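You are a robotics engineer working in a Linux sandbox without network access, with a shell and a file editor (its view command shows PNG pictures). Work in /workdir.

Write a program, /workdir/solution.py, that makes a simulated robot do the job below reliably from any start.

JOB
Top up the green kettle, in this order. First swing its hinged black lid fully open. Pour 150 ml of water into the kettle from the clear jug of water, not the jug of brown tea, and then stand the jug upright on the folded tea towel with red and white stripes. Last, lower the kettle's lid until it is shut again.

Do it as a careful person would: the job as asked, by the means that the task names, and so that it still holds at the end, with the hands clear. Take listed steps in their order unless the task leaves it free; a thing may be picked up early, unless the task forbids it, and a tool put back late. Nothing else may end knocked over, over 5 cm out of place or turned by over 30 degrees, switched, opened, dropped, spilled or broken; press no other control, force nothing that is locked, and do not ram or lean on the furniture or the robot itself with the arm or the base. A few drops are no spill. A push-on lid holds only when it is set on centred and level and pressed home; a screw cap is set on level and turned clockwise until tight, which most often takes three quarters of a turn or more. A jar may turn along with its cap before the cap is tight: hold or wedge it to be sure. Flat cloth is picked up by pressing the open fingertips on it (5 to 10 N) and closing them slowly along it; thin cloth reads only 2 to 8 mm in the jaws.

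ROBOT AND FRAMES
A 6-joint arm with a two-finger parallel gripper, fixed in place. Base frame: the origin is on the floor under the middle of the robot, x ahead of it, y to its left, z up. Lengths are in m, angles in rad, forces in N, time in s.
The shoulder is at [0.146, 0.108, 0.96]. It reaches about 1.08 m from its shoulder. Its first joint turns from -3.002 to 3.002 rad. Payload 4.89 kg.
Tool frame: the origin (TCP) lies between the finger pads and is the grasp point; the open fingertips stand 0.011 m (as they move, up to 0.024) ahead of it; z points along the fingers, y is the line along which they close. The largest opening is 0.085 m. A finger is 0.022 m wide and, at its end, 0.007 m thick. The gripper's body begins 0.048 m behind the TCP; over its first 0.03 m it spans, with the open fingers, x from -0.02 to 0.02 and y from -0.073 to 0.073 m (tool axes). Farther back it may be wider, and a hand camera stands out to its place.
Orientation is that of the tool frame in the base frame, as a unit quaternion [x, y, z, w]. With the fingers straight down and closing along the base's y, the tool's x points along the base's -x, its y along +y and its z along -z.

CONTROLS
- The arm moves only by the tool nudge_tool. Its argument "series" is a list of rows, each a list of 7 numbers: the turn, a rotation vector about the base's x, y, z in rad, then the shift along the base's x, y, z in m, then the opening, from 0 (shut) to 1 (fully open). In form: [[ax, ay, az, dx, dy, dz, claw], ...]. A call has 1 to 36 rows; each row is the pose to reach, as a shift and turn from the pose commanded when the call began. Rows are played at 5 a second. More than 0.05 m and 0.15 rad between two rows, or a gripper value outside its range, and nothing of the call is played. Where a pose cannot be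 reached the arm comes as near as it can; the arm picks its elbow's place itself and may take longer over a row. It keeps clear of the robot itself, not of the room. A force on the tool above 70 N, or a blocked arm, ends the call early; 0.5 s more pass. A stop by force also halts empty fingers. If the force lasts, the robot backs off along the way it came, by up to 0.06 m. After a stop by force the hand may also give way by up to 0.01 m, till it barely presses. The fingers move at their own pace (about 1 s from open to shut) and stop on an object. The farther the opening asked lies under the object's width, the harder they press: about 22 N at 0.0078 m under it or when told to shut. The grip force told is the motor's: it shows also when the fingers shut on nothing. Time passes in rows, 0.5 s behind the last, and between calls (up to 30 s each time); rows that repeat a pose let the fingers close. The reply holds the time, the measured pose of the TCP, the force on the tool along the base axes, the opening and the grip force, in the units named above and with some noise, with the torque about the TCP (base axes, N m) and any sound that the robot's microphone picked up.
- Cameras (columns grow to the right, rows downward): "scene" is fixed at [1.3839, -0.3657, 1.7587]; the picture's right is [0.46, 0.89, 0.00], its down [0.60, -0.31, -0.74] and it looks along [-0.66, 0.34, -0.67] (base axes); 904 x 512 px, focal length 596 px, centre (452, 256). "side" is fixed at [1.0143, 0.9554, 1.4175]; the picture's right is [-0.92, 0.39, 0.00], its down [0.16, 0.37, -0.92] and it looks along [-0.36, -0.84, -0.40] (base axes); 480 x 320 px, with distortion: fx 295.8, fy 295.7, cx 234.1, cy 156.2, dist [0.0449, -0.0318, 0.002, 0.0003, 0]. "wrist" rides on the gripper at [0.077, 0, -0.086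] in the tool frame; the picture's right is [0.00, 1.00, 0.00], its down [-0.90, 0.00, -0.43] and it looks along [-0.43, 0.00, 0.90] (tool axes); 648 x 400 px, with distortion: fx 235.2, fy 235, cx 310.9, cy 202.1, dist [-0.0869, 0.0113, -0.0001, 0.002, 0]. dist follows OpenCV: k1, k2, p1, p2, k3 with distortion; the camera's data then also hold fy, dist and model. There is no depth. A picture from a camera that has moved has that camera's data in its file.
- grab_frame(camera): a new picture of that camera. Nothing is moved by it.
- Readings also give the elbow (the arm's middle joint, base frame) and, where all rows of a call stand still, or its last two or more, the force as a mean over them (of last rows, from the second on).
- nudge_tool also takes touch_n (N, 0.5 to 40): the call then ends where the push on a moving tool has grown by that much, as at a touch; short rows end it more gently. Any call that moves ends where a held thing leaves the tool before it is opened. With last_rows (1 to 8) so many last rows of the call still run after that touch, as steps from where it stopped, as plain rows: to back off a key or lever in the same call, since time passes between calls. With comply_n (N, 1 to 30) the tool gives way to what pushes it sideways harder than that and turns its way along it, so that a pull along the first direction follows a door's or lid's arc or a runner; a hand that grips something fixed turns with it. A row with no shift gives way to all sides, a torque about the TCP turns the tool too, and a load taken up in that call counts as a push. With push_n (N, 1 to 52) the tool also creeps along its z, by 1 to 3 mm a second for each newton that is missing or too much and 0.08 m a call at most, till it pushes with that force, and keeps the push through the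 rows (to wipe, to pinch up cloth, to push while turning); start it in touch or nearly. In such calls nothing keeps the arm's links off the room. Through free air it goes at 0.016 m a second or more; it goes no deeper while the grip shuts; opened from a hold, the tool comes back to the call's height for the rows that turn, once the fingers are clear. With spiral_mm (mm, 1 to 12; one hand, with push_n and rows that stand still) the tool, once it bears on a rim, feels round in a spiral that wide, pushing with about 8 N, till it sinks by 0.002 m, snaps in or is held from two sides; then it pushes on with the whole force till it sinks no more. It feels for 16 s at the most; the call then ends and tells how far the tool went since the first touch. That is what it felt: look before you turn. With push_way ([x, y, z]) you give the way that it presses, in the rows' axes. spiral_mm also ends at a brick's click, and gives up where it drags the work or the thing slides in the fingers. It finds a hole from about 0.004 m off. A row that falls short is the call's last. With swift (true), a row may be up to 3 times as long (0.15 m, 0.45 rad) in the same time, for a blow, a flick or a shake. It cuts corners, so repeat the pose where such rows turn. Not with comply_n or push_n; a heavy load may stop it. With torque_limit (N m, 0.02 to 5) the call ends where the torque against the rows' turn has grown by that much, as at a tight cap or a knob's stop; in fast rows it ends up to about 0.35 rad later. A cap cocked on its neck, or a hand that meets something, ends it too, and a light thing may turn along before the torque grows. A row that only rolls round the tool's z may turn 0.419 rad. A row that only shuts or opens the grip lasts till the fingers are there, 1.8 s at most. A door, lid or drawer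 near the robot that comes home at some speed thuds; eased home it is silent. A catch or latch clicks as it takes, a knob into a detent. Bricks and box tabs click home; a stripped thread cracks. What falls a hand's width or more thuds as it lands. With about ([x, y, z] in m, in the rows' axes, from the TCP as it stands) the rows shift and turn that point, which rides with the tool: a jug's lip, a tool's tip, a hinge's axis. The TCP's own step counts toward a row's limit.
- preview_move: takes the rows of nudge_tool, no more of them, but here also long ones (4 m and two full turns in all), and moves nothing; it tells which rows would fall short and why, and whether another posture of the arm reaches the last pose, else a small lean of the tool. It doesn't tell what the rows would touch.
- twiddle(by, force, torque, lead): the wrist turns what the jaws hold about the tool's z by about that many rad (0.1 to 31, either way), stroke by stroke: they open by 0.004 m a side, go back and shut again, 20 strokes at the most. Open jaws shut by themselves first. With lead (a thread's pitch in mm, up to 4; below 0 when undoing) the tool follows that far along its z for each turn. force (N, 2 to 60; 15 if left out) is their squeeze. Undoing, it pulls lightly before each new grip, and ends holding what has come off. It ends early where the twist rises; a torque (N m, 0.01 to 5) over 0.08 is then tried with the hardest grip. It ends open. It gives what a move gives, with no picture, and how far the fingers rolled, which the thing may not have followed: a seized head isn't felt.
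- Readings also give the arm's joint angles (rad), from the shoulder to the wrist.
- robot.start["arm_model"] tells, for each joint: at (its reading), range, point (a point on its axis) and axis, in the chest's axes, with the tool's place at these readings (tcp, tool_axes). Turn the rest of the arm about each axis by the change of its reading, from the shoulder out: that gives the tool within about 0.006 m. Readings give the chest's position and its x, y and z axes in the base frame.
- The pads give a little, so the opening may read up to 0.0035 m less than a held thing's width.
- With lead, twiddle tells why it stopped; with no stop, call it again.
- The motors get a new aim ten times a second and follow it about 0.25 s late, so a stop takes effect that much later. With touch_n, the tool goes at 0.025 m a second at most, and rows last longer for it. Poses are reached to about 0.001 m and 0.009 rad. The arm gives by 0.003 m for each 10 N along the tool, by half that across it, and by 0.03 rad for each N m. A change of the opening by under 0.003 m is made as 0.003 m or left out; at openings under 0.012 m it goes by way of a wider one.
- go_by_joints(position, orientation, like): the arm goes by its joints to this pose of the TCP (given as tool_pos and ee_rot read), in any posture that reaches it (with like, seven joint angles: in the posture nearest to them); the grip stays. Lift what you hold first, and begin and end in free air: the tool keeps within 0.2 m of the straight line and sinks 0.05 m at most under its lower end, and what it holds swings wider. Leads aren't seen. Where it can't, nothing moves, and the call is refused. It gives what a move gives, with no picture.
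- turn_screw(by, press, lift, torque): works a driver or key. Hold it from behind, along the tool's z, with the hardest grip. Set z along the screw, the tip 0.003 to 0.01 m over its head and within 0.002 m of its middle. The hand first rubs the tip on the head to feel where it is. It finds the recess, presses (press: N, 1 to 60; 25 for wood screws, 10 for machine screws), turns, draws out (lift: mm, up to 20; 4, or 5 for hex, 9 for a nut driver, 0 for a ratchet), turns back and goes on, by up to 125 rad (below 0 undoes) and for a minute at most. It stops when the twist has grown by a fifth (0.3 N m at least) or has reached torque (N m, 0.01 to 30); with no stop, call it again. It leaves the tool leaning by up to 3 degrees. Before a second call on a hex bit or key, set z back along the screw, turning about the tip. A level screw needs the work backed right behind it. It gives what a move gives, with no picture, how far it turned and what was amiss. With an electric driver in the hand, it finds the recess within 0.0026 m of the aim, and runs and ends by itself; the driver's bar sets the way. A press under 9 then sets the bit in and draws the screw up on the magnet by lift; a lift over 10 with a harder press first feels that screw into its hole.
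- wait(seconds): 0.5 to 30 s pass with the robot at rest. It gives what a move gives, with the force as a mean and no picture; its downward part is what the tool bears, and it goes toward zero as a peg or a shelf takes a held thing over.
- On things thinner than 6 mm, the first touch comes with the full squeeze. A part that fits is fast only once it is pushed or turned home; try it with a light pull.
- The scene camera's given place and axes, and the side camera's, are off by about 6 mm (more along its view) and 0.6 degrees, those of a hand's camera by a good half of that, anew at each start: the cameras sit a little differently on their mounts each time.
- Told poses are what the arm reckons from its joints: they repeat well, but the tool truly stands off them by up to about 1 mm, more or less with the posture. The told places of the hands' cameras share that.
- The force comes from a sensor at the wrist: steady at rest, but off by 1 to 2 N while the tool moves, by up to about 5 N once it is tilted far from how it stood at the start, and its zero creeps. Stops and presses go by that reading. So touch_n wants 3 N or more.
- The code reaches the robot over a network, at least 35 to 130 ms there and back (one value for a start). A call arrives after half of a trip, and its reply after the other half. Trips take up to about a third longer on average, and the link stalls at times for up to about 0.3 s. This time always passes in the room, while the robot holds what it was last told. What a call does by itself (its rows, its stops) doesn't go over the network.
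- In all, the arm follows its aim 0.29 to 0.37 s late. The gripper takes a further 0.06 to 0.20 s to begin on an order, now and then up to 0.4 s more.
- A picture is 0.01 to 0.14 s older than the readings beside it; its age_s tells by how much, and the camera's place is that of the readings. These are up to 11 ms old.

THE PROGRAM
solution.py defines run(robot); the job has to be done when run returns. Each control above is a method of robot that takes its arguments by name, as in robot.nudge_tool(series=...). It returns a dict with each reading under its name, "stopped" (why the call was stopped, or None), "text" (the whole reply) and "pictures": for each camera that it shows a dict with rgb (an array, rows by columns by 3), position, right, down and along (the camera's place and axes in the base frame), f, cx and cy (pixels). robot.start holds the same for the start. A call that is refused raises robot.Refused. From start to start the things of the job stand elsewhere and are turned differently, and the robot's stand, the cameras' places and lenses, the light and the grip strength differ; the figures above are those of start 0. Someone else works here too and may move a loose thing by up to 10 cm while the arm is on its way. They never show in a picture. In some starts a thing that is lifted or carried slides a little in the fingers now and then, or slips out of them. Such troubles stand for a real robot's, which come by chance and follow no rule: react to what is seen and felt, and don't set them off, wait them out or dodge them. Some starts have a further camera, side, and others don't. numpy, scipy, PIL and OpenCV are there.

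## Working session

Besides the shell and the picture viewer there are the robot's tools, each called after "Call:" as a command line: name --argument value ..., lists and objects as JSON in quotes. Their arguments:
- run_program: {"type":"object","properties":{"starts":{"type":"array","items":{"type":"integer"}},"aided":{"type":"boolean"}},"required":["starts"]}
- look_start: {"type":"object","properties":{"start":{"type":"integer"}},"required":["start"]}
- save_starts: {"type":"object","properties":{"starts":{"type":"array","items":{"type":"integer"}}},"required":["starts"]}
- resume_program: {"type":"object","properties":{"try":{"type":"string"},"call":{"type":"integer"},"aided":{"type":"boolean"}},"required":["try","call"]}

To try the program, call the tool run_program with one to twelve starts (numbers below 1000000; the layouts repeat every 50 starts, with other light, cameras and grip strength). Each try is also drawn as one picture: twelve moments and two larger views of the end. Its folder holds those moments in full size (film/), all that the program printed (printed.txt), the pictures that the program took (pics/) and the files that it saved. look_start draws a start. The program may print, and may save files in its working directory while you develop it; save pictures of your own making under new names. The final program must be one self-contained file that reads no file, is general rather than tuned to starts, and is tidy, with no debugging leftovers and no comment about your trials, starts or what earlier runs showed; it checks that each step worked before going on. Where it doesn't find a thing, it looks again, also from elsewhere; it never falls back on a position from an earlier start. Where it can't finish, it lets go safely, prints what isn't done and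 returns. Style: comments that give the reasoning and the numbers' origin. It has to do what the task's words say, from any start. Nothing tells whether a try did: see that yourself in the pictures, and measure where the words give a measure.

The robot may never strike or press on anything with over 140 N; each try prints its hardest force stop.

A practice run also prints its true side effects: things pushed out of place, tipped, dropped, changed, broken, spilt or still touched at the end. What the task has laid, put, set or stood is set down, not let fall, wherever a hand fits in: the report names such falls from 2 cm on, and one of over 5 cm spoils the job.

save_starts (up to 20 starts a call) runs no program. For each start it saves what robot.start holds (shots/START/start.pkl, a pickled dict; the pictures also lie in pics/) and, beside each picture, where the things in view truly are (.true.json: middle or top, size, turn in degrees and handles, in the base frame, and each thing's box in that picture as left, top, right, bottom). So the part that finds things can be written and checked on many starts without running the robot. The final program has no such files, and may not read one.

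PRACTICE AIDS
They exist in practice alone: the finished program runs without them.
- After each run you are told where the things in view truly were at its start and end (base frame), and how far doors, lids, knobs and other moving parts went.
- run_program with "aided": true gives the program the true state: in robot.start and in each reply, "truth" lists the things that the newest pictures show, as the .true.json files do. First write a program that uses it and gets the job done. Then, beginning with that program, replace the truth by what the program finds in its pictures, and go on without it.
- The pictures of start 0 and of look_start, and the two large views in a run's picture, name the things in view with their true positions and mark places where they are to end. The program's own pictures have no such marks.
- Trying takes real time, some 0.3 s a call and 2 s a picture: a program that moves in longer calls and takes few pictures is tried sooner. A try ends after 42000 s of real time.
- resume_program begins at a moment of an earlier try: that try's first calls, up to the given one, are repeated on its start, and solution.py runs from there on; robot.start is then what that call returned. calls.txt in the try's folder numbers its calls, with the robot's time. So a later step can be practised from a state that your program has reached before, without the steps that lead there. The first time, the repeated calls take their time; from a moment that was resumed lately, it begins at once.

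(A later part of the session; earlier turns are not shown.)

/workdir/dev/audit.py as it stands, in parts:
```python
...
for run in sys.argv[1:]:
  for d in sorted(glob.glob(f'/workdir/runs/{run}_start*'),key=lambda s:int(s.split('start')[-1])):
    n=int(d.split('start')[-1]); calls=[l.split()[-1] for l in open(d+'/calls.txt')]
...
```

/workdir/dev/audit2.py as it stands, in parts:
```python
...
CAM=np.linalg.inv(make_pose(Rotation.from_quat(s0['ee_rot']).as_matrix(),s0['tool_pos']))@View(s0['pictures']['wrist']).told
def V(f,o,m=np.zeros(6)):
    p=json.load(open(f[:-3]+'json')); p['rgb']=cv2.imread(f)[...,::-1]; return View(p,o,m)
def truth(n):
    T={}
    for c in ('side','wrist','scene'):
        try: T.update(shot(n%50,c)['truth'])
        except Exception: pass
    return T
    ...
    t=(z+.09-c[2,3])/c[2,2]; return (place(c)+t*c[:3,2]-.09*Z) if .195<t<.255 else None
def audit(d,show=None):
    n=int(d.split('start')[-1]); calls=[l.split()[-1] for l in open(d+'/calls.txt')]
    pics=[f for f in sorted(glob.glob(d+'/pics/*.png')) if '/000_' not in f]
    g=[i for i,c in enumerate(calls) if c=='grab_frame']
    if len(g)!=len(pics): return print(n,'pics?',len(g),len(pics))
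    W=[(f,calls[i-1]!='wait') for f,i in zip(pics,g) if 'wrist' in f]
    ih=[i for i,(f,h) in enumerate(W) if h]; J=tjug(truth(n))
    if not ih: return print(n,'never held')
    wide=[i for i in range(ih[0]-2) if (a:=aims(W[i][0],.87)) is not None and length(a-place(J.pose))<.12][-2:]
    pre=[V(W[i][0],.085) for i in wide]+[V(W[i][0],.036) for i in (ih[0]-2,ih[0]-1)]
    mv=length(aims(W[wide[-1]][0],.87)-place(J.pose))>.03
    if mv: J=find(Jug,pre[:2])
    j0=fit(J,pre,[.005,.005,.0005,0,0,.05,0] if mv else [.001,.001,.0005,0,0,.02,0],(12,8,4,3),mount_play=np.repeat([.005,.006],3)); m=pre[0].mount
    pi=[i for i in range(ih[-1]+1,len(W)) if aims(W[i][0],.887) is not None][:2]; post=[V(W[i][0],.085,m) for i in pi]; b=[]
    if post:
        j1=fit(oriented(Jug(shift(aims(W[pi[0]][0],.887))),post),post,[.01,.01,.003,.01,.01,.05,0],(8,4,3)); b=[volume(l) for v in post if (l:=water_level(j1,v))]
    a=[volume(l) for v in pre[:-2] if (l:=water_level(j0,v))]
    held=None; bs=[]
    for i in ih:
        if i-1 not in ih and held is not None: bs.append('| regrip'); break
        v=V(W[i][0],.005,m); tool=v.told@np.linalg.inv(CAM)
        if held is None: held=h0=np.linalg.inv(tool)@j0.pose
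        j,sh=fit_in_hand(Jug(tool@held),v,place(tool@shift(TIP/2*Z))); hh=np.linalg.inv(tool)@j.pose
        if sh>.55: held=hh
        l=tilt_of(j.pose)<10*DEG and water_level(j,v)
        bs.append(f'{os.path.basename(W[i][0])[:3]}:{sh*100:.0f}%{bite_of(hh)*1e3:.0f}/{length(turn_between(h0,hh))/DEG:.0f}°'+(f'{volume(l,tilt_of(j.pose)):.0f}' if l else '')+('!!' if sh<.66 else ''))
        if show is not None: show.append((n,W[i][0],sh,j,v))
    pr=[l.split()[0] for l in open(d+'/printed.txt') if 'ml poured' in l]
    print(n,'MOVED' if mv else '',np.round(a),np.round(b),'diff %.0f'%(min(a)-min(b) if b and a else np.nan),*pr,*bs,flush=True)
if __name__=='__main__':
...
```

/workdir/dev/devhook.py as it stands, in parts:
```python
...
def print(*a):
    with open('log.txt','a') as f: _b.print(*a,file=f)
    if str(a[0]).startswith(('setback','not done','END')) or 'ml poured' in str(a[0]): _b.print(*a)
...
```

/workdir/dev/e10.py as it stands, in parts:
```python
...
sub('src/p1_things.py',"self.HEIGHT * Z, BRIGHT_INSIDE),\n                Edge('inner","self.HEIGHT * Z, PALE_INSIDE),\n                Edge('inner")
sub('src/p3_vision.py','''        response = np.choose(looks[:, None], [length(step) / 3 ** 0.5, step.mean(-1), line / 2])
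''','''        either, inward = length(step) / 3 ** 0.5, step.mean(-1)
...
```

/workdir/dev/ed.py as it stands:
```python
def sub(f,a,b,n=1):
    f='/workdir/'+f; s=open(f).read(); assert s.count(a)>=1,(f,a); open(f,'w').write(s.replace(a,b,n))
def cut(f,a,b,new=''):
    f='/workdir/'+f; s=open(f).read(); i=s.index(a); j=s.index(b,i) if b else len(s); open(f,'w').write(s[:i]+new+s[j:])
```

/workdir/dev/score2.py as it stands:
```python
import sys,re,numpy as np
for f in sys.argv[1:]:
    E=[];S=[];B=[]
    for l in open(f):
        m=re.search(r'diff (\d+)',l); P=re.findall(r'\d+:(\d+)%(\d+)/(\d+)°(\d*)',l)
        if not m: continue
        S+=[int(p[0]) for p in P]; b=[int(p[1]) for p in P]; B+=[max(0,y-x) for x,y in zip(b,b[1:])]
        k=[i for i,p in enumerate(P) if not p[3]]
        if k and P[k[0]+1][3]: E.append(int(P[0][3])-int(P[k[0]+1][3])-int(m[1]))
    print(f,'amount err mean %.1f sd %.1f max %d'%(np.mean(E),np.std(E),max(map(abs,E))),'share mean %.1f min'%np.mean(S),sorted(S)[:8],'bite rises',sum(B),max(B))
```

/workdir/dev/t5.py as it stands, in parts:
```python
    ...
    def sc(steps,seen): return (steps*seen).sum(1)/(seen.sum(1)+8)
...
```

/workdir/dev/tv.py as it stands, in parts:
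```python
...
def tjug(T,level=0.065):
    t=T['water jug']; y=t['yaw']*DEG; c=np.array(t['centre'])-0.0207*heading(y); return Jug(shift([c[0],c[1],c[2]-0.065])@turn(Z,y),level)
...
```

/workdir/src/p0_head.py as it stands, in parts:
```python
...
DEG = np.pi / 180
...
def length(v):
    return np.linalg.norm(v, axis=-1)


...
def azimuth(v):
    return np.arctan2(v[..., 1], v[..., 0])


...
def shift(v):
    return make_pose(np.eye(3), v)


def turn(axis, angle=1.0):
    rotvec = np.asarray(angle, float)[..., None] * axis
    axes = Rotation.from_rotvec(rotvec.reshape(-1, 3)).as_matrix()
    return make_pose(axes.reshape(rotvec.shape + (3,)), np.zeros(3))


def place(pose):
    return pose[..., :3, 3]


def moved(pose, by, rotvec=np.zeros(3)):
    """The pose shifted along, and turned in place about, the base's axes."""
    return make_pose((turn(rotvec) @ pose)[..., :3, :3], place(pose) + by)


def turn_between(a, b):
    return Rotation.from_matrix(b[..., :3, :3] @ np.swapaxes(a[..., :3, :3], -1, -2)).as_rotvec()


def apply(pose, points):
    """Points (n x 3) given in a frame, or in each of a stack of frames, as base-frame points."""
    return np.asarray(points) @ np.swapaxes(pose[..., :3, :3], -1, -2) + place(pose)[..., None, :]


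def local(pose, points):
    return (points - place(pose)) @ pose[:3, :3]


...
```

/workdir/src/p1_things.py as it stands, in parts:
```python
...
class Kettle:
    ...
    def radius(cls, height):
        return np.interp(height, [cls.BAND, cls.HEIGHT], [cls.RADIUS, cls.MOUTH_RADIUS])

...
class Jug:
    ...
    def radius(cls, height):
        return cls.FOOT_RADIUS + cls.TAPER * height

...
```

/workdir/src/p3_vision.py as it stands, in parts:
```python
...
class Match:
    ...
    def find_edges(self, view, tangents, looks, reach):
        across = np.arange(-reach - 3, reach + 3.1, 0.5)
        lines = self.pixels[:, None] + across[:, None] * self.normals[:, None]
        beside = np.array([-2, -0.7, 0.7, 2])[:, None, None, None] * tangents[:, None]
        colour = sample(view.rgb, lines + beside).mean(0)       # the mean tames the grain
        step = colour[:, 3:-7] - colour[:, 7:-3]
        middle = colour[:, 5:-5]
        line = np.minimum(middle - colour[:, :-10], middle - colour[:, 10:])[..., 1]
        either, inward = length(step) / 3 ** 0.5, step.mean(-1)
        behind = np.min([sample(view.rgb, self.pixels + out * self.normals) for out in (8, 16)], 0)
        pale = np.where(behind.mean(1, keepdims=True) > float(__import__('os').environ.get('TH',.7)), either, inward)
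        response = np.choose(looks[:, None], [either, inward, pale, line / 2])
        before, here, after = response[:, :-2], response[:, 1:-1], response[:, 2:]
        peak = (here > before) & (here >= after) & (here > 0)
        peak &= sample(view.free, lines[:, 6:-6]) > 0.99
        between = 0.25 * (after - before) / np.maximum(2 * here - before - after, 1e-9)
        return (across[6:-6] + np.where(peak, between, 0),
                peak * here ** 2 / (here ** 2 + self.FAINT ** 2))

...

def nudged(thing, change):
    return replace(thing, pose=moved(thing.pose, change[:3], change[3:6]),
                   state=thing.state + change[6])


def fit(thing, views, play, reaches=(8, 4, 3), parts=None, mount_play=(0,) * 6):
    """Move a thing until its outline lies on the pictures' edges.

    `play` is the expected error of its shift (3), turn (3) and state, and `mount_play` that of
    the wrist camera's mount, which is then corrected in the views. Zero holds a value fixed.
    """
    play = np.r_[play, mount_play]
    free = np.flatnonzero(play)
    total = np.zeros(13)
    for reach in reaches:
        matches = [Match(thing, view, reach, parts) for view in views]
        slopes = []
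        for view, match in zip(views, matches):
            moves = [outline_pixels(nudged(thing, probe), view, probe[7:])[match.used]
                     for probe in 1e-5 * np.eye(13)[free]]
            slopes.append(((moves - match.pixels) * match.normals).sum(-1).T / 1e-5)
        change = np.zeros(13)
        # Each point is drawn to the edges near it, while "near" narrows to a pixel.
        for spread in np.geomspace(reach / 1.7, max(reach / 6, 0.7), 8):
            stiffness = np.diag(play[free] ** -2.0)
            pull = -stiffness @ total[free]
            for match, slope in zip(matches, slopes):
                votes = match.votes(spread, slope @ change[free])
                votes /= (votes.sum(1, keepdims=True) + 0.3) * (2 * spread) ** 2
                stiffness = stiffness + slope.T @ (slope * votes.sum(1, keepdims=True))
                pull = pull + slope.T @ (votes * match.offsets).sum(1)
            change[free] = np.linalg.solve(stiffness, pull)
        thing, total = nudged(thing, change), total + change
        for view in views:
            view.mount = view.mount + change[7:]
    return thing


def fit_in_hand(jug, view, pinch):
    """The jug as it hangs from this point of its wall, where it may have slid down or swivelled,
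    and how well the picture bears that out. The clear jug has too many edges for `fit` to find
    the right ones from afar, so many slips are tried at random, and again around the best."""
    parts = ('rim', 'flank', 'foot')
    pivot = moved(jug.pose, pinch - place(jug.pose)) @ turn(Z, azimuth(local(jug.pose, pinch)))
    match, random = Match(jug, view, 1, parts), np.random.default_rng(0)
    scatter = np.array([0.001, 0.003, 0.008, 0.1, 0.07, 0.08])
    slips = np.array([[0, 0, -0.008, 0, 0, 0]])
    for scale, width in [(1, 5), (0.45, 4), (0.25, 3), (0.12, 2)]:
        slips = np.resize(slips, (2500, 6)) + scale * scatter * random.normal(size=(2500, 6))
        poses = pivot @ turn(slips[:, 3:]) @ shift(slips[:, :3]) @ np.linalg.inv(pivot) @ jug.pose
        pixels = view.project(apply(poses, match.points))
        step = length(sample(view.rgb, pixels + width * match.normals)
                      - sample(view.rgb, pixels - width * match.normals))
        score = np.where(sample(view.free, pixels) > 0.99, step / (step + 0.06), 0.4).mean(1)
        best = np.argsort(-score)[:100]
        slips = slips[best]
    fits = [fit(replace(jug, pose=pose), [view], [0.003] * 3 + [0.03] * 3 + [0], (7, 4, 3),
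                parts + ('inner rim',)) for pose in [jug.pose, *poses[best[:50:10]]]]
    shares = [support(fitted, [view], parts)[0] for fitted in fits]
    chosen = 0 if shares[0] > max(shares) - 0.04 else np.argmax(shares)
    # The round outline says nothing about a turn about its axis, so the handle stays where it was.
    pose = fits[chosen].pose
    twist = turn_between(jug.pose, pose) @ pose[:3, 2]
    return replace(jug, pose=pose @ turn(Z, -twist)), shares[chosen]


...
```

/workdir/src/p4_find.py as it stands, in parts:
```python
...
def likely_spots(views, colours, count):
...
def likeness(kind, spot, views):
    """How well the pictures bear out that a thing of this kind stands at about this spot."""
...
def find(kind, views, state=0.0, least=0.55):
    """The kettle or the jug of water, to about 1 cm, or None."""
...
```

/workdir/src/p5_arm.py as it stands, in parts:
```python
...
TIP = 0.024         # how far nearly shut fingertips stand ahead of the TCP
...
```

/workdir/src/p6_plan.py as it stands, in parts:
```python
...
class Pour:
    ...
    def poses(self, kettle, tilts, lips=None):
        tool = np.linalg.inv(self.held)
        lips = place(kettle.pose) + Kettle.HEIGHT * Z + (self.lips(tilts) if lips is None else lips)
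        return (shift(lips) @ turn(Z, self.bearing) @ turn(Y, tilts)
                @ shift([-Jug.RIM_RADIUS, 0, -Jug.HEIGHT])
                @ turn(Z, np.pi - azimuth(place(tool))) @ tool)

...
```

View /workdir/v/a.png

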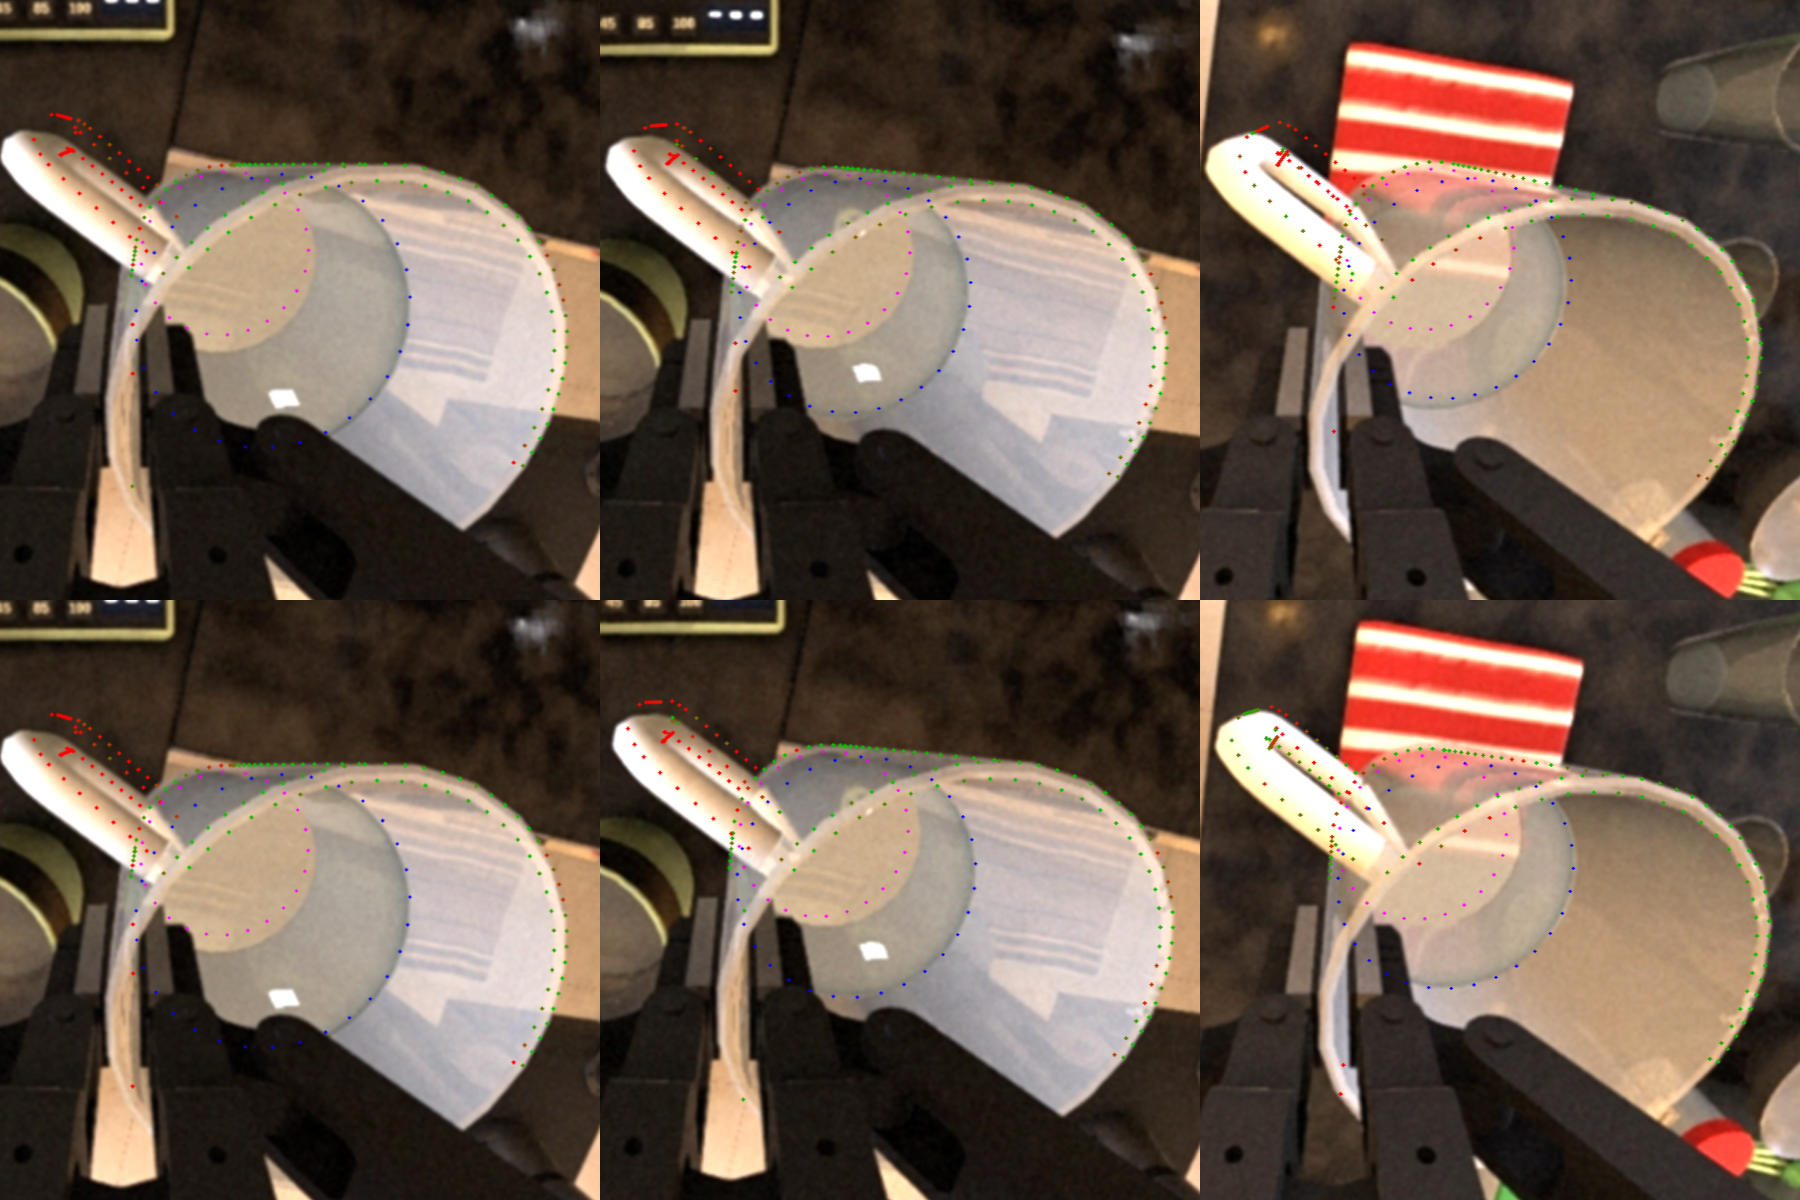

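```bash
cd /workdir/dev && cat > e11.py <<'E'
from ed import *
sub('src/p3_vision.py','''def nudged(thing, change):
    return replace(thing, pose=moved(thing.pose, change[:3], change[3:6]),
                   state=thing.state + change[6])


def fit(thing, views, play, reaches=(8, 4, 3), parts=None, mount_play=(0,) * 6):
''','''def nudged(thing, change, pivot):
    motion = pivot @ moved(np.eye(4), change[:3], change[3:6]) @ np.linalg.inv(pivot)
    return replace(thing, pose=motion @ thing.pose, state=thing.state + change[6])


def fit(thing, views, play, reaches=(8, 4, 3), parts=None, mount_play=(0,) * 6, pivot=None):
''')
sub('src/p3_vision.py','''the wrist camera's mount, which is then corrected in the views. Zero holds a value fixed.
    """
''','''the wrist camera's mount, which is then corrected in the views. Zero holds a value fixed.
    The shift and turn go by the frame `pivot`, or else by the base's axes at the thing's foot.
    """
    pivot = shift(place(thing.pose)) if pivot is None else pivot
''')
sub('src/p3_vision.py','nudged(thing, probe)','nudged(thing, probe, pivot)')
sub('src/p3_vision.py','nudged(thing, change), total','nudged(thing, change, pivot), total')
sub('src/p3_vision.py','''    pivot = moved(jug.pose, pinch - place(jug.pose)) @ turn(Z, azimuth(local(jug.pose, pinch)))
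''','''    on_jug = local(jug.pose, pinch)
    pivot = moved(jug.pose, pinch - place(jug.pose)) @ turn(Z, azimuth(on_jug))
    # However it has slid, its wall lies between the pads, which leaves little play across it.
    off_wall = length(on_jug[:2]) - (Jug.radius(on_jug[2]) - Jug.WALL / 2)
    jug = replace(jug, pose=moved(jug.pose, off_wall * pivot[:3, 0]))
    play = eval(__import__('os').environ.get('PL','[0.0005, 0.003, 0.003, 0.03, 0.02, 0, 0]'))
''')
sub('src/p3_vision.py','''    fits = [fit(replace(jug, pose=pose), [view], [0.003] * 3 + [0.03] * 3 + [0], (7, 4, 3),
                parts + ('inner rim',)) for pose in [jug.pose, *poses[best[:50:10]]]]
''','''    fits = [fit(replace(jug, pose=pose), [view], play, (7, 4, 3), parts + ('inner rim',),
                pivot=pivot) for pose in [jug.pose, *poses[best[:50:10]]]]
''')
sub('dev/score2.py',"if k and P[k[0]+1][3]:","if k and P[k[0]+1][3] and not l.startswith('184 '):")
sub('dev/audit2.py',"+('!!' if sh<.66 else '')","+('!!' if sh<.66 else '')+(f'<{(length((o:=local(hh,TIP/2*Z))[:2])-Jug.radius(o[2])+.0015)*1e3:.1f},{turn_between(h0,hh)[0]*np.sign(place(hh)[1])/DEG:.1f}>' if os.environ.get('OFF') else '')")
E
python e11.py; cat > ev.sh <<'E'
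(python audit2.py 028 029 > /tmp/a0.txt 2>&1 &); python audit2.py 032 035 039 > /tmp/a1.txt 2>&1; sleep 3; cat /tmp/a0.txt /tmp/a1.txt > /tmp/a_$1.txt; python score2.py /tmp/a_$1.txt
E
python score2.py /tmp/a_old.txt /tmp/a_.55.txt; export TH=.55 OFF=1; bash ev.sh p1; PL='[.0002,.003,.003,.03,.01,0,0]' bash ev.sh p2; PL='[.001,.003,.003,.03,.02,0,0]' bash ev.sh p3; cat /tmp/a_p1.txt | cut -c1-260
```

```text
/tmp/a_old.txt amount err mean -3.0 sd 4.9 max 15 share mean 80.6 min [44, 49, 50, 54, 54, 55, 57, 60] bite rises 26 3
/tmp/a_.55.txt amount err mean -3.7 sd 4.2 max 16 share mean 83.8 min [70, 70, 71, 72, 72, 72, 72, 72] bite rises 21 3
/tmp/a_p1.txt amount err mean -3.7 sd 5.2 max 17 share mean 81.2 min [62, 63, 65, 66, 67, 68, 68, 68] bite rises 74 3
/tmp/a_p2.txt amount err mean -4.5 sd 5.7 max 19 share mean 79.5 min [62, 62, 64, 64, 64, 65, 65, 65] bite rises 84 5
/tmp/a_p3.txt amount err mean -4.7 sd 5.2 max 23 share mean 82.7 min [63, 67, 68, 68, 68, 68, 69, 70] bite rises 62 8
20  [434. 428.] [279. 275.] diff 153 153 084:90%47/0°428<-2.0,-0.1> 087:93%47/1°423<-2.1,0.6> 091:92%47/0°<-2.0,0.4> 095:93%47/1°274<-1.7,0.6> 098:89%47/1°269<-1.8,0.6>
21  [350. 348.] [195. 195.] diff 154 155 064:85%53/0°345<-2.0,-0.1> 068:68%50/1°334<0.2,-1.2> 072:75%53/0°<-1.9,0.0> 076:76%52/0°190<-1.8,-0.2> 079:84%53/0°186<-1.9,0.0>
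22  [415. 418.] [260. 267.] diff 155 152 083:74%48/0°410<-0.9,-0.1> 087:73%49/1°409<-1.2,1.0> 089:82%48/0°<-1.1,0.4> 093:71%49/1°262<-1.0,0.7> 096:84%48/1°258<-1.2,0.6>
23  [404. 403.] [258. 254.] diff 149 150 065:83%50/0°400<-1.3,-0.3> 069:78%48/1°394<-0.8,0.2> 073:85%49/1°<-1.7,0.3> 077:83%49/1°251<-1.4,0.1> 080:85%44/1°250<-1.5,0.3>
24  [368. 371.] [221. 226.] diff 147 146 086:81%50/1°360<-0.3,-0.9> 090:74%50/2°362<-2.0,1.0> 092:74%50/2°<-0.4,1.7> 096:82%48/1°220<-2.0,0.5> 099:80%48/1°216<-2.1,0.3>
25  [373. 367.] [222. 220.] diff 147 147 064:86%52/0°362<-0.7,-0.2> 069:80%51/0°356<-0.3,0.3> 071:78%52/0°<-0.4,0.2> 075:77%51/0°214<0.1,-0.1> 078:83%52/1°212<-1.0,0.5>
26  [362. 359.] [212. 216.] diff 147 146 064:88%53/0°356<-1.2,0.0> 069:84%53/1°352<-0.9,0.7> 071:78%53/1°<-0.8,0.7> 075:84%53/1°210<-0.9,0.6> 078:85%53/1°206<-0.8,0.5>
27  [430. 424.] [285. 273.] diff 151 143 063:88%43/2°415<-0.7,-1.5> 067:89%45/1°420<-1.6,-0.6> 070:89%45/1°<-1.9,-0.8> 074:86%43/1°266<-0.5,-1.4> 078:73%45/1°56<-1.2,-0.5>
28  [428. 427.] [272. 273.] diff 154 143 086:79%48/0°418<-1.5,0.1> 090:86%48/1°416<-1.9,0.5> 092:77%47/1°<-1.3,0.5> 098:85%47/1°275<-1.9,0.2> 100:84%47/1°267<-1.7,0.4>
29  [383. 381.] [225. 229.] diff 155 144 064:76%50/1°367<0.3,-0.7> 068:85%52/0°372<-1.6,-0.0> 072:81%51/0°<-1.3,0.0> 076:84%52/0°229<-1.4,0.0> 079:84%52/0°221<-1.4,0.1>
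130  [377. 376.] [226. 222.] diff 154 147 065:94%52/0°367<-1.6,-0.0> 069:88%52/1°365<-1.4,0.6> 072:87%50/1°359<0.3,0.1> 074:92%51/0°<-1.4,0.4> 078:86%50/1°214<0.3,-0.1> 081:84%50/0°201<0.2,-0.2>
231  [369. 362.] [212. 217.] diff 151 151 065:75%51/0°360<-0.7,-0.2> 069:82%52/1°360<-1.2,0.5> 072:80%52/1°<-0.7,0.8> 076:75%52/0°209<-0.7,0.5> 078:84%50/1°204<-0.9,0.6>
1332  [336. 337.] [184. 186.] diff 152 152 065:77%50/1°324<0.3,-0.8> 069:79%52/0°328<-1.5,0.2> 072:75%52/0°<-1.9,-0.0> 076:82%51/0°181<-1.5,0.2> 078:78%51/0°179<-1.7,0.2>
4433  [453. 453.] [302. 304.] diff 150 148 065:83%44/0°444<-1.6,0.3> 069:78%44/1°442<-1.1,1.0> 072:81%44/1°<-1.2,0.9> 076:74%44/1°295<-1.0,1.0> 079:81%41/1°287<0.2,-0.0>
15534  [435. 436.] [290. 293.] diff 145 143 086:91%46/0°428<-1.6,-0.0> 090:89%46/1°428<-1.5,1.0> 092:84%45/1°<-1.3,1.0> 096:85%45/1°285<-1.3,1.0> 099:86%45/1°281<-1.3,0.9>
26635  [413. 410.] [258. 258.] diff 152 152 084:83%47/1°398<0.9,-1.1> 088:71%49/1°401<0.5,0.1> 090:80%48/0°<-1.1,0.1> 094:76%48/2°252<-0.3,1.3> 097:82%47/1°246<-1.8,0.3>
137736  [455. 455.] [305. 304.] diff 151 147 064:74%41/1°443<0.2,-0.7> 068:80%43/1°443<-0.8,1.0> 070:71%43/2°443<-0.2,1.5> 073:73%44/2°<-0.2,1.6> 079:79%40/2°295<-0.1,-0.7> 082:86%35/2°297<-1.5,0.7>
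248837  [391. 395.] [242. 250.] diff 149 144 083:85%51/0°386<-1.1,-0.1> 087:79%51/1°385<-0.9,0.5> 089:84%51/1°<-0.8,1.3> 093:78%51/1°244<-0.9,0.5> 096:87%52/1°241<-1.5,0.6>
559938  [413. 409.] [258. 254.] diff 155 151 064:88%50/0°403<-1.7,-0.1> 068:91%50/0°398<-1.9,0.2> 070:92%50/0°<-1.7,0.2> 074:92%50/0°254<-1.9,0.2> 077:86%48/1°243<-1.6,0.4>
770039  [369. 369.] [223. 217.] diff 152 144 065:72%52/1°357<-0.3,0.8> 069:68%49/0°360<-0.2,-0.1> 072:78%50/1°<-1.1,-0.0> 076:67%49/1°214<-0.3,-0.4> 079:72%48/1°215<-0.3,-0.2>
20  [433. 430.] [278. 274.] diff 156 154 119:91%47/0°427<-1.9,-0.2> 123:90%47/0°425<-1.9,0.4> 127:92%47/0°425<-1.8,0.3> 131:92%47/0°<-1.2,0.4> 135:94%47/0°273<-1.8,0.3> 136:93%47/0°274<-1.7,0.3> 140:85%47/0°270<-1.2,0.4>
124  [345. 341.] [186. 187.] diff 155 153 098:78%50/1°330<-0.0,-0.9> 101:81%53/1°330<-1.3,0.7> 105:80%53/0°335<-2.0,0.4> 108:79%51/0°<-0.3,-0.3> 112:70%50/1°178<-0.0,-0.5> 113:69%50/1°178<0.2,-0.7> 117:80%52/0°181<-1.4,0.0>
133  [409. 400.] [253. 263.] diff 148 148 103:80%52/0°397<-1.1,-0.0> 106:65%52/1°392!!<-0.5,1.1> 110:70%52/1°392<0.1,1.4> 113:66%52/1°<-0.1,1.4> 117:63%51/2°241!!<-0.1,1.4> 118:68%51/2°239<-0.2,1.0> 122:71%47/2°241<0.0,-0.8>
171  [426. 425.] [278. 278.] diff 147 143 103:93%47/0°419<-1.6,-0.0> 107:91%47/0°419<-1.9,0.4> 111:93%46/1°417<-1.1,0.7> 113:85%46/1°<-1.1,0.5> 117:95%47/1°276<-1.4,0.5> 118:92%46/1°277<-1.1,0.5> 122:80%46/1°276<-1.2,0.5>
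184  [390. 385.] [238. 235.] diff 150 145 126:85%49/1°374<-0.1,-0.7> 130:87%51/1°379<-1.9,1.1> 134:86%51/1°381<-2.1,1.1> 138:87%51/1°<-2.3,0.8> 142:86%51/1°326<-2.1,0.9> 143:87%52/1°327<-2.3,0.9> 147:84%52/1°230<-2.1,1.0>
227  [448. 449.] [307. 301.] diff 147 144 094:84%39/2°435<-0.2,-2.2> 098:69%38/3°436<-0.0,-1.1> 102:77%37/4°443<-0.1,-0.6> 105:79%36/6°<-0.0,-1.7> 109:82%35/8°291<-0.0,-1.6> 110:81%35/8°291<0.0,-1.3> 115:78%35/10°289<0.0,-0.5>
235  [424. 423.] [277. 273.] diff 150 152 164:88%48/0°420<-1.8,0.1> 166:76%46/0°412<-0.1,0.0> 170:74%49/1°420<-1.6,0.9> 172:73%48/1°<-1.6,0.7> 176:74%48/1°271<-3.0,-0.3> 177:71%49/1°268<-1.8,0.8> 181:81%46/0°267<-0.2,0.0>
278  [387. 385.] [231. 231.] diff 154 151 094:78%50/1°374<0.2,-0.6> 097:78%51/1°585<-1.4,0.5> 102:76%51/0°382<-1.7,0.3> 104:62%49/1°!!<0.2,-0.7> 108:75%49/0°231<-1.9,0.1> 109:77%49/0°231<-1.6,0.2> 113:86%48/1°227<-2.2,0.6>
40  [402. 401.] [] diff nan 091:78%47/2°384<-0.2,-1.3> 095:72%52/3°392<-1.0,0.7> 099:82%47/11°<-1.8,-0.1>
41  [421. 422.] [270. 264.] diff 157 149 170:88%48/0°414<-1.6,0.1> 172:88%46/1°413<-1.5,0.8> 176:75%46/1°416<-1.1,0.4> 178:76%43/1°<0.6,-0.5> 182:75%45/1°266<-1.4,0.3> 183:74%45/1°267<-1.0,0.4> 187:72%45/1°260<-1.2,0.6>
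42  [341. 337.] [190. 182.] diff 155 144 098:90%52/0°331<-1.5,-0.0> 102:92%52/1°330<-1.3,0.6> 106:92%52/1°330<-1.0,0.6> 109:89%52/0°<-0.9,0.4> 113:91%52/0°186<-0.9,0.5> 114:92%52/0°185<-0.9,0.5> 118:87%52/1°555<-0.8,0.6>
43  [391. 393.] [241. 246.] diff 150 146 098:85%50/0°383<-1.9,-0.1> 102:81%50/0°381<-2.0,0.5> 106:79%50/0°380<-1.9,0.2> 109:81%50/0°<-1.8,0.3> 113:76%48/1°230<-0.1,-0.5> 114:83%50/0°239<-1.9,0.0> 118:82%50/0°234<-1.6,0.2>
44  [469. 464.] [320. 318.] diff 145 145 086:80%40/1°454<0.2,-0.9> 090:89%43/1°457<-1.2,0.6> 094:79%42/0°456<-0.6,0.2> 097:74%41/0°<-0.1,-0.2> 101:79%40/1°309<0.3,-0.6> 102:85%42/0°313<-1.0,0.3> 106:79%40/1°305<0.7,-0.8>
45  [385. 387.] [234. 240.] diff 151 143 085:91%53/0°381<-1.8,-0.1> 089:92%53/0°379<-1.6,0.5> 093:91%53/0°382<-1.9,0.5> 095:85%53/0°<-1.7,0.3> 099:79%51/0°236<-0.3,0.1> 100:89%53/0°236<-1.6,0.4> 104:85%51/0°221<0.1,-0.3>
46  [380. 381.] [231. 241.] diff 149 146 125:88%52/0°373<-1.4,0.0> 127:89%52/1°371<-1.6,0.7> 131:79%51/1°370<-0.8,0.6> 133:82%51/0°<-0.6,0.4> 140:82%51/1°228<-0.8,0.5> 141:82%51/1°228<-0.8,0.5> 145:77%50/1°214<0.4,-0.1>
47  [403. 401.] [243. 248.] diff 158 155 102:82%48/1°391<0.0,-1.0> 106:79%48/1°390<0.3,-1.0> 110:71%48/1°394<0.2,-0.6> 113:80%51/2°<0.4,1.8> 117:70%50/1°241<-0.3,1.0> 118:75%50/0°243<-1.0,0.3> 122:82%49/1°233<-0.1,-0.6>
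48  [459. 463.] [327. 329.] diff 132 144 099:90%42/0°452<-2.3,0.0> 103:86%37/1°453<-2.4,1.1> 107:75%35/1°446<-0.2,0.5> 110:89%37/1°<-2.3,0.8> 114:74%33/3°319<-1.9,0.8> 115:72%33/3°319<-1.9,0.8> 119:82%26/4°311<-1.3,0.3>
49  [374. 370.] [229. 227.] diff 143 143 092:91%51/0°369<-1.2,-0.1> 096:91%48/1°365<-1.0,0.4> 100:84%48/1°366<-0.9,0.4> 103:89%48/1°<-1.2,0.1> 107:84%48/1°226<-0.8,0.2> 108:83%48/1°225<-0.8,0.3> 112:84%47/1°220<-0.6,0.3>
40  [402. 402.] [243. 253.] diff 159 150 091:88%50/0°393<-2.1,-0.4> 095:75%48/1°382<-0.7,-0.9> 099:79%50/0°395<-1.9,-0.0> 102:77%48/1°<-0.5,-1.1> 106:68%47/2°236<-0.2,-1.2> 107:70%47/2°233<-0.2,-1.3> 111:68%48/3°237<0.0,-0.6> 112:71%48/3°240<0.1,-0.3> 116:73%4
90  [390. 385.] [222. 228.] diff 163 155 092:79%49/1°373<-0.6,-0.8> 096:81%52/0°381<-2.6,-0.2> 100:68%49/1°375<-0.9,-1.1> 102:79%48/2°<-0.3,-1.8> 108:71%48/2°203<-0.2,-1.9> 109:70%48/2°202<-0.2,-1.9> 113:74%50/1°212<-1.3,-1.1> 114:78%51/0°222<-2.4,-0.4> 118:81
7140  [344. 338.] [174. 178.] diff 163 155 092:87%47/1°319<-0.7,-1.3> 096:78%46/2°313<-0.2,-2.0> 099:77%49/9°328<-1.1,0.4> 103:82%48/7°333<-1.7,-0.1> 104:75%46/7°323<-0.4,-1.0> 108:85%48/9°334<-2.1,-0.1> 112:88%45/13°<-2.0,0.5> 116:85%44/14°170<-1.8,1.1> 117:8
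```

```bash
cd /workdir/dev && sed -i 's|(Jug.radius(on_jug\[2\]) - Jug.WALL / 2)|(Jug.radius(on_jug[2]) - Jug.WALL)|' ../src/p3_vision.py; export TH=.55 OFF=1; bash ev.sh p1; PL='[.0007,.003,.003,.03,.012,0,0]' bash ev.sh p2; PL='[.001,.003,.003,.03,.02,0,0]' bash ev.sh p3;  TH=0 PL='[.001,.003,.003,.03,.02,0,0]' bash ev.sh p4; grep -E '^(133|227|40|48|90|7140) ' /tmp/a_p[134].txt | cut -c1-300
```

```text
/tmp/a_p1.txt amount err mean -3.8 sd 3.9 max 15 share mean 83.6 min [69, 70, 70, 71, 71, 71, 72, 72] bite rises 18 1
/tmp/a_p2.txt amount err mean -3.5 sd 4.1 max 15 share mean 83.6 min [67, 70, 70, 71, 71, 71, 72, 72] bite rises 14 2
/tmp/a_p3.txt amount err mean -3.4 sd 4.1 max 16 share mean 83.9 min [68, 70, 70, 71, 72, 72, 72, 72] bite rises 16 1
/tmp/a_p4.txt amount err mean -3.1 sd 4.5 max 15 share mean 84.2 min [70, 71, 72, 72, 72, 72, 73, 73] bite rises 17 1
/tmp/a_p1.txt:133  [409. 400.] [253. 263.] diff 148 148 103:82%52/0°397<-1.6,-0.1> 106:80%52/0°397<-1.7,0.3> 110:72%52/1°397<-1.4,0.4> 113:84%52/1°<-1.6,0.3> 117:71%50/0°251<-1.1,0.5> 118:70%50/1°251<-1.0,0.6> 122:78%50/2°247<-2.3,0.4>
/tmp/a_p1.txt:227  [448. 449.] [307. 301.] diff 147 144 094:94%43/0°444<-1.9,-0.2> 098:75%41/2°446<-1.5,0.4> 102:78%40/4°449<-1.5,0.6> 105:82%39/5°<-1.7,-0.2> 109:87%38/8°301<-1.7,-0.3> 110:83%38/8°301<-1.6,-0.1> 115:83%37/11°297<-1.4,-0.2>
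/tmp/a_p1.txt:40  [402. 401.] [] diff nan 091:90%50/0°393<-2.2,-0.4> 095:84%52/3°397<-2.5,-0.2> 099:81%47/11°<-2.1,-0.1>
/tmp/a_p1.txt:48  [459. 463.] [327. 329.] diff 132 144 099:90%42/0°452<-2.4,0.1> 103:87%38/1°453<-2.5,1.1> 107:74%37/1°452<-2.0,1.3> 110:86%37/1°<-2.1,0.9> 114:72%33/1°321<-1.8,0.8> 115:70%33/1°321<-1.6,0.8> 119:82%28/4°317<-2.0,1.2>
/tmp/a_p1.txt:40  [402. 402.] [243. 253.] diff 159 150 091:88%50/0°394<-2.1,-0.2> 095:87%51/0°391<-2.8,0.1> 099:80%50/0°395<-2.2,-0.2> 102:89%51/0°<-2.6,-0.1> 106:79%50/0°250<-2.1,-0.3> 107:83%51/0°251<-2.4,-0.0> 111:72%51/1°249<-1.9,0.3> 112:71%51/1°251<-1.8,0.4> 116:76%50/1°249<-1.8,0.2> 118:73%50
/tmp/a_p1.txt:90  [390. 385.] [222. 228.] diff 163 155 092:81%51/1°378<-2.1,-0.5> 096:80%52/0°381<-2.6,-0.2> 100:80%51/0°382<-2.3,-0.2> 102:87%52/0°<-2.6,-0.3> 108:74%50/1°216<-1.6,-1.0> 109:77%50/1°214<-1.4,-1.1> 113:77%51/0°220<-2.2,-0.4> 114:77%52/0°226<-3.0,-0.1> 118:84%51/0°43<-2.2,-0.3>
/tmp/a_p1.txt:7140  [344. 338.] [174. 178.] diff 163 155 092:83%50/0°329<-2.1,-0.4> 096:88%51/0°335<-3.0,0.1> 099:77%49/9°329<-1.2,0.4> 103:87%49/7°335<-2.2,-0.1> 104:86%49/7°333<-2.0,-0.1> 108:87%48/9°335<-2.3,-0.1> 112:89%45/13°<-2.5,0.4> 116:86%44/14°170<-2.0,1.0> 117:87%44/14°170<-2.0,1.0> 121:8
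/tmp/a_p3.txt:133  [409. 400.] [253. 263.] diff 148 148 103:82%52/0°398<-1.6,-0.1> 106:80%52/0°397<-1.7,0.3> 110:73%52/1°397<-1.4,0.4> 113:84%52/1°<-1.6,0.3> 117:70%50/1°251<-0.9,0.6> 118:68%50/1°251<-0.6,0.7> 122:78%49/2°247<-2.3,0.3>
/tmp/a_p3.txt:227  [448. 449.] [307. 301.] diff 147 144 094:93%44/0°444<-1.8,0.1> 098:74%41/2°446<-1.4,0.5> 102:77%40/4°448<-1.4,0.6> 105:82%39/5°<-1.8,-0.2> 109:85%38/8°301<-1.7,-0.3> 110:83%38/8°301<-1.7,-0.1> 115:84%37/11°297<-1.4,0.1>
/tmp/a_p3.txt:40  [402. 401.] [] diff nan 091:88%51/0°394<-2.5,-0.3> 095:83%52/3°397<-2.4,-0.0> 099:81%47/11°<-2.2,-0.1>
/tmp/a_p3.txt:48  [459. 463.] [327. 329.] diff 132 144 099:91%42/0°453<-2.5,0.1> 103:84%37/1°453<-2.4,1.1> 107:74%38/1°452<-2.1,1.2> 110:88%37/1°<-2.2,0.9> 114:72%33/1°321<-1.8,0.8> 115:70%33/1°321<-1.6,0.8> 119:84%27/2°320<-2.4,0.4>
/tmp/a_p3.txt:40  [402. 402.] [243. 253.] diff 159 150 091:89%51/0°395<-2.4,-0.2> 095:85%51/0°389<-2.4,-0.1> 099:80%51/0°396<-2.4,-0.1> 102:85%50/0°<-2.1,-0.4> 106:83%51/0°252<-2.4,-0.1> 107:83%51/0°252<-2.6,0.1> 111:71%51/1°250<-2.4,0.2> 112:75%51/1°253<-2.3,0.4> 116:78%51/1°251<-2.3,0.3> 118:79%52
/tmp/a_p3.txt:90  [390. 385.] [222. 228.] diff 163 155 092:85%52/0°380<-2.6,-0.2> 096:80%51/0°380<-2.5,-0.3> 100:79%51/0°382<-2.4,-0.3> 102:83%51/1°<-2.2,-0.5> 108:75%50/1°216<-1.6,-1.0> 109:78%51/1°222<-2.2,-0.4> 113:77%51/0°222<-2.5,-0.3> 114:78%51/0°222<-2.4,-0.4> 118:84%52/0°45<-2.5,-0.3>
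/tmp/a_p3.txt:7140  [344. 338.] [174. 178.] diff 163 155 092:86%50/0°331<-2.5,-0.2> 096:89%51/0°333<-2.7,-0.1> 099:76%49/9°329<-1.3,0.3> 103:87%49/7°335<-2.1,-0.1> 104:85%49/8°333<-2.2,-0.1> 108:86%48/9°335<-2.2,-0.1> 112:88%45/13°<-2.2,0.5> 116:86%44/14°170<-2.2,0.9> 117:87%44/14°170<-2.2,1.0> 121:
/tmp/a_p4.txt:133  [409. 400.] [253. 263.] diff 148 148 103:82%52/0°398<-1.7,-0.1> 106:80%52/0°397<-1.7,0.3> 110:73%52/1°397<-1.4,0.3> 113:83%52/0°<-1.6,0.3> 117:71%50/1°251<-0.9,0.6> 118:73%48/0°257<-1.3,0.3> 122:78%49/2°247<-2.0,0.2>
/tmp/a_p4.txt:227  [448. 449.] [307. 301.] diff 147 144 094:94%44/0°445<-2.0,-0.1> 098:75%39/2°462<-1.4,0.6> 102:78%40/4°448<-1.3,0.5> 105:90%39/5°<-1.8,-0.2> 109:82%34/8°290<0.1,-1.8> 110:81%35/8°293<-0.4,-1.2> 115:83%36/11°296<-1.3,-0.3>
/tmp/a_p4.txt:40  [402. 401.] [] diff nan 091:88%51/0°394<-2.5,-0.3> 095:84%52/3°397<-2.4,-0.2> 099:83%47/11°<-1.9,-0.1>
/tmp/a_p4.txt:48  [459. 463.] [327. 329.] diff 132 144 099:92%42/0°453<-2.6,0.1> 103:85%37/1°453<-2.5,1.1> 107:74%38/1°452<-2.1,1.3> 110:88%37/1°<-2.2,0.9> 114:72%33/1°321<-1.8,0.8> 115:70%33/1°321<-1.6,0.8> 119:84%28/3°318<-2.3,1.0>
/tmp/a_p4.txt:40  [402. 402.] [243. 253.] diff 159 150 091:89%51/0°395<-2.4,-0.2> 095:84%51/0°389<-2.4,-0.1> 099:85%51/0°396<-2.4,-0.2> 102:85%50/0°<-2.1,-0.4> 106:83%50/0°251<-2.4,-0.3> 107:82%51/0°249<-2.4,-0.2> 111:75%51/0°248<-2.4,-0.1> 112:79%51/1°255<-2.4,0.6> 116:79%51/1°252<-2.3,0.4> 118:76%
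/tmp/a_p4.txt:90  [390. 385.] [222. 228.] diff 163 155 092:85%52/0°381<-2.6,-0.2> 096:79%51/0°380<-2.5,-0.3> 100:79%51/0°382<-2.4,-0.3> 102:84%51/1°<-2.2,-0.5> 108:76%50/1°216<-1.6,-1.0> 109:75%50/1°215<-1.5,-1.1> 113:78%51/1°221<-2.4,-0.5> 114:79%52/0°223<-2.6,-0.3> 118:83%52/0°45<-2.5,-0.2>
/tmp/a_p4.txt:7140  [344. 338.] [174. 178.] diff 163 155 092:86%50/0°331<-2.5,-0.2> 096:86%50/0°332<-2.5,-0.2> 099:78%49/9°329<-1.1,0.6> 103:88%49/7°335<-2.3,-0.1> 104:85%49/8°333<-2.2,-0.1> 108:87%48/9°335<-2.1,-0.1> 112:89%45/13°<-2.2,0.5> 116:86%44/14°170<-2.2,0.9> 117:87%44/14°170<-2.2,0.9> 121:
```

```bash
cd /workdir/dev && cat > e12.py <<'E'
from ed import *
sub('src/p3_vision.py',"float(__import__('os').environ.get('TH',.7))","0.55")
sub('src/p3_vision.py',"eval(__import__('os').environ.get('PL','[0.0005, 0.003, 0.003, 0.03, 0.02, 0, 0]'))","[0.001, 0.003, 0.003, 0.03, 0.02, 0, 0]")
sub('src/p3_vision.py','''    # However it has slid, its wall lies between the pads, which leaves little play across it.
''','''    # However it has slid, its wall lies between the pads, which leaves little play across it.
    # The flat inner pad bears on its edges, so the pinch comes out at the wall's inner face.
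''')
sub('dev/audit2.py',"'diff %.0f'%(min(a)-min(b) if b and a else np.nan)","'diff %.0f'%(mid(a)-mid(b) if b and a else np.nan)")
sub('dev/audit2.py',"def audit(","def mid(a): return np.mean(a) if np.ptp(a)<15 else min(a)\ndef audit(")
E
python e12.py; cat > find2.py <<'E'
from audit2 import *
for run in sys.argv[1:]:
  for d in sorted(glob.glob(f'/workdir/runs/{run}_start*'),key=lambda s:int(s.split('start')[-1])):
    n=int(d.split('start')[-1]); pics=[f for f in sorted(glob.glob(d+'/pics/*.png')) if '/000_' not in f]
    w=[i for i,f in enumerate(pics) if 'wrist' in f]; views=[V(f,.085 if 'wrist' in f else None) for f in pics[:w[2]]]
    J=tjug(truth(n)); sp=likely_spots(views,jug_colours,5); sc=np.array([likeness(Jug,s,views) for s in sp]); ok=length(sp-place(J.pose))<.035
    j=find(Jug,views); print(n,'true %.2f false %.2f'%(sc[ok].max(initial=0),sc[~ok].max(initial=0)),j and '%.0fmm %.0f°'%(1e3*length(place(j.pose-J.pose)),length(turn_between(j.pose,J.pose))/DEG),end=' | ',flush=True)
E
cat > cap2.py <<'E'
from audit2 import *
import io,contextlib
rng=np.random.default_rng(0); R=[]
for run in sys.argv[1:]:
  for d in sorted(glob.glob(f'/workdir/runs/{run}_start*')):
    sh=[]
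    with contextlib.redirect_stdout(io.StringIO()): audit(d,sh)
    for n,f,s,j,v in sh[1:]:
        tool=v.told@np.linalg.inv(CAM); pin=place(tool@shift(TIP/2*Z)); piv=moved(j.pose,pin-place(j.pose))@turn(Z,azimuth(local(j.pose,pin)))
        up,sw=rng.uniform(0,.03),rng.uniform(-15,15)
        g=replace(j,pose=piv@turn(X,sw*DEG)@shift(up*Z)@np.linalg.inv(piv)@j.pose); o,s2=fit_in_hand(g,v,pin)
        R.append((up*1e3,abs(sw),1e3*length(apply(o.pose,[[0,0,0],[0,0,.13]])-apply(j.pose,[[0,0,0],[0,0,.13]])).max(),s2))
R=np.array(R); bad=R[:,2]>4; print(len(R),bad.sum()); print(np.round(R[bad][np.argsort(R[bad][:,0])],2)); print('good shares',np.sort(R[~bad,3])[:8])
E
(python find2.py 028 029 032 035 039 > /tmp/f.txt 2>&1 &); python cap2.py 028 032 035 039; sleep 45; cat /tmp/f.txt
```

```text
171 14
[[ 0.36  6.39  4.1   0.82]
 [ 1.21  6.34  5.57  0.61]
 [ 3.68 13.01  5.33  0.69]
 [ 4.17  6.11  4.91  0.73]
 [12.2  12.3   6.14  0.76]
 [15.96  9.4   5.95  0.71]
 [17.07  9.78  4.37  0.69]
 [24.48 14.92  7.3   0.63]
 [25.45 10.64  4.71  0.78]
 [25.72 13.99 10.75  0.63]
 [27.82 14.04 12.23  0.61]
 [27.87 13.02  4.94  0.63]
 [29.39 14.22 19.27  0.56]
 [29.44 13.72 35.09  0.59]]
good shares [0.6393 0.6656 0.6968 0.7009 0.7029 0.7231 0.7259 0.73  ]
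20 true 0.84 false 0.00 7mm 1° | 21 true 0.84 false 0.00 7mm 0° | 22 true 0.83 false 0.00 5mm 1° | 23 true 0.86 false 0.00 1mm 1° | 24 true 0.84 false 0.00 6mm 1° | 25 true 0.75 false 0.00 4mm 1° | 26 true 0.83 false 0.00 4mm 2° | 27 true 0.74 false 0.00 12mm 0° | 28 true 0.75 false 0.00 2mm 1° | 29 true 0.86 false 0.00 5mm 0° | 130 true 0.83 false 0.00 6mm 1° | 231 true 0.84 false 0.00 2mm 1° | 1332 true 0.75 false 0.00 7mm 3° | 4433 true 0.84 false 0.00 4mm 2° | 15534 true 0.82 false 0.00 3mm 1° | 26635 true 0.74 false 0.00 2mm 1° | 137736 true 0.83 false 0.00 1mm 1° | 248837 true 0.82 false 0.00 2mm 1° | 559938 true 0.81 false 0.00 4mm 2° | 770039 true 0.86 false 0.00 1mm 1° | 20 true 0.84 false 0.00 7mm 1° | 124 true 0.85 false 0.00 2mm 1° | 133 true 0.76 false 0.00 5mm 2° | 171 true 0.84 false 0.00 2mm 0° | 184 true 0.80 false 0.00 2mm 1° | 227 true 0.79 false 0.00 3mm 0° | 235 true 0.71 false 0.00 6mm 2° | 278 true 0.79 false 0.00 8mm 1° | 40 true 0.84 false 0.00 2mm 0° | 41 true 0.78 false 0.00 2mm 1° | 42 true 0.79 false 0.00 4mm 1° | 43 true 0.70 false 0.00 6mm 0° | 44 true 0.82 false 0.00 3mm 1° | 45 true 0.76 false 0.00 11mm 0° | 46 true 0.78 false 0.00 5mm 0° | 47 true 0.84 false 0.00 3mm 0° | 48 true 0.87 false 0.00 1mm 0° | 49 true 0.79 false 0.00 3mm 2° | 40 true 0.84 false 0.00 2mm 0° | 90 true 0.86 false 0.00 3mm 0° | 7140 true 0.85 false 0.00 3mm 0° | 
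```

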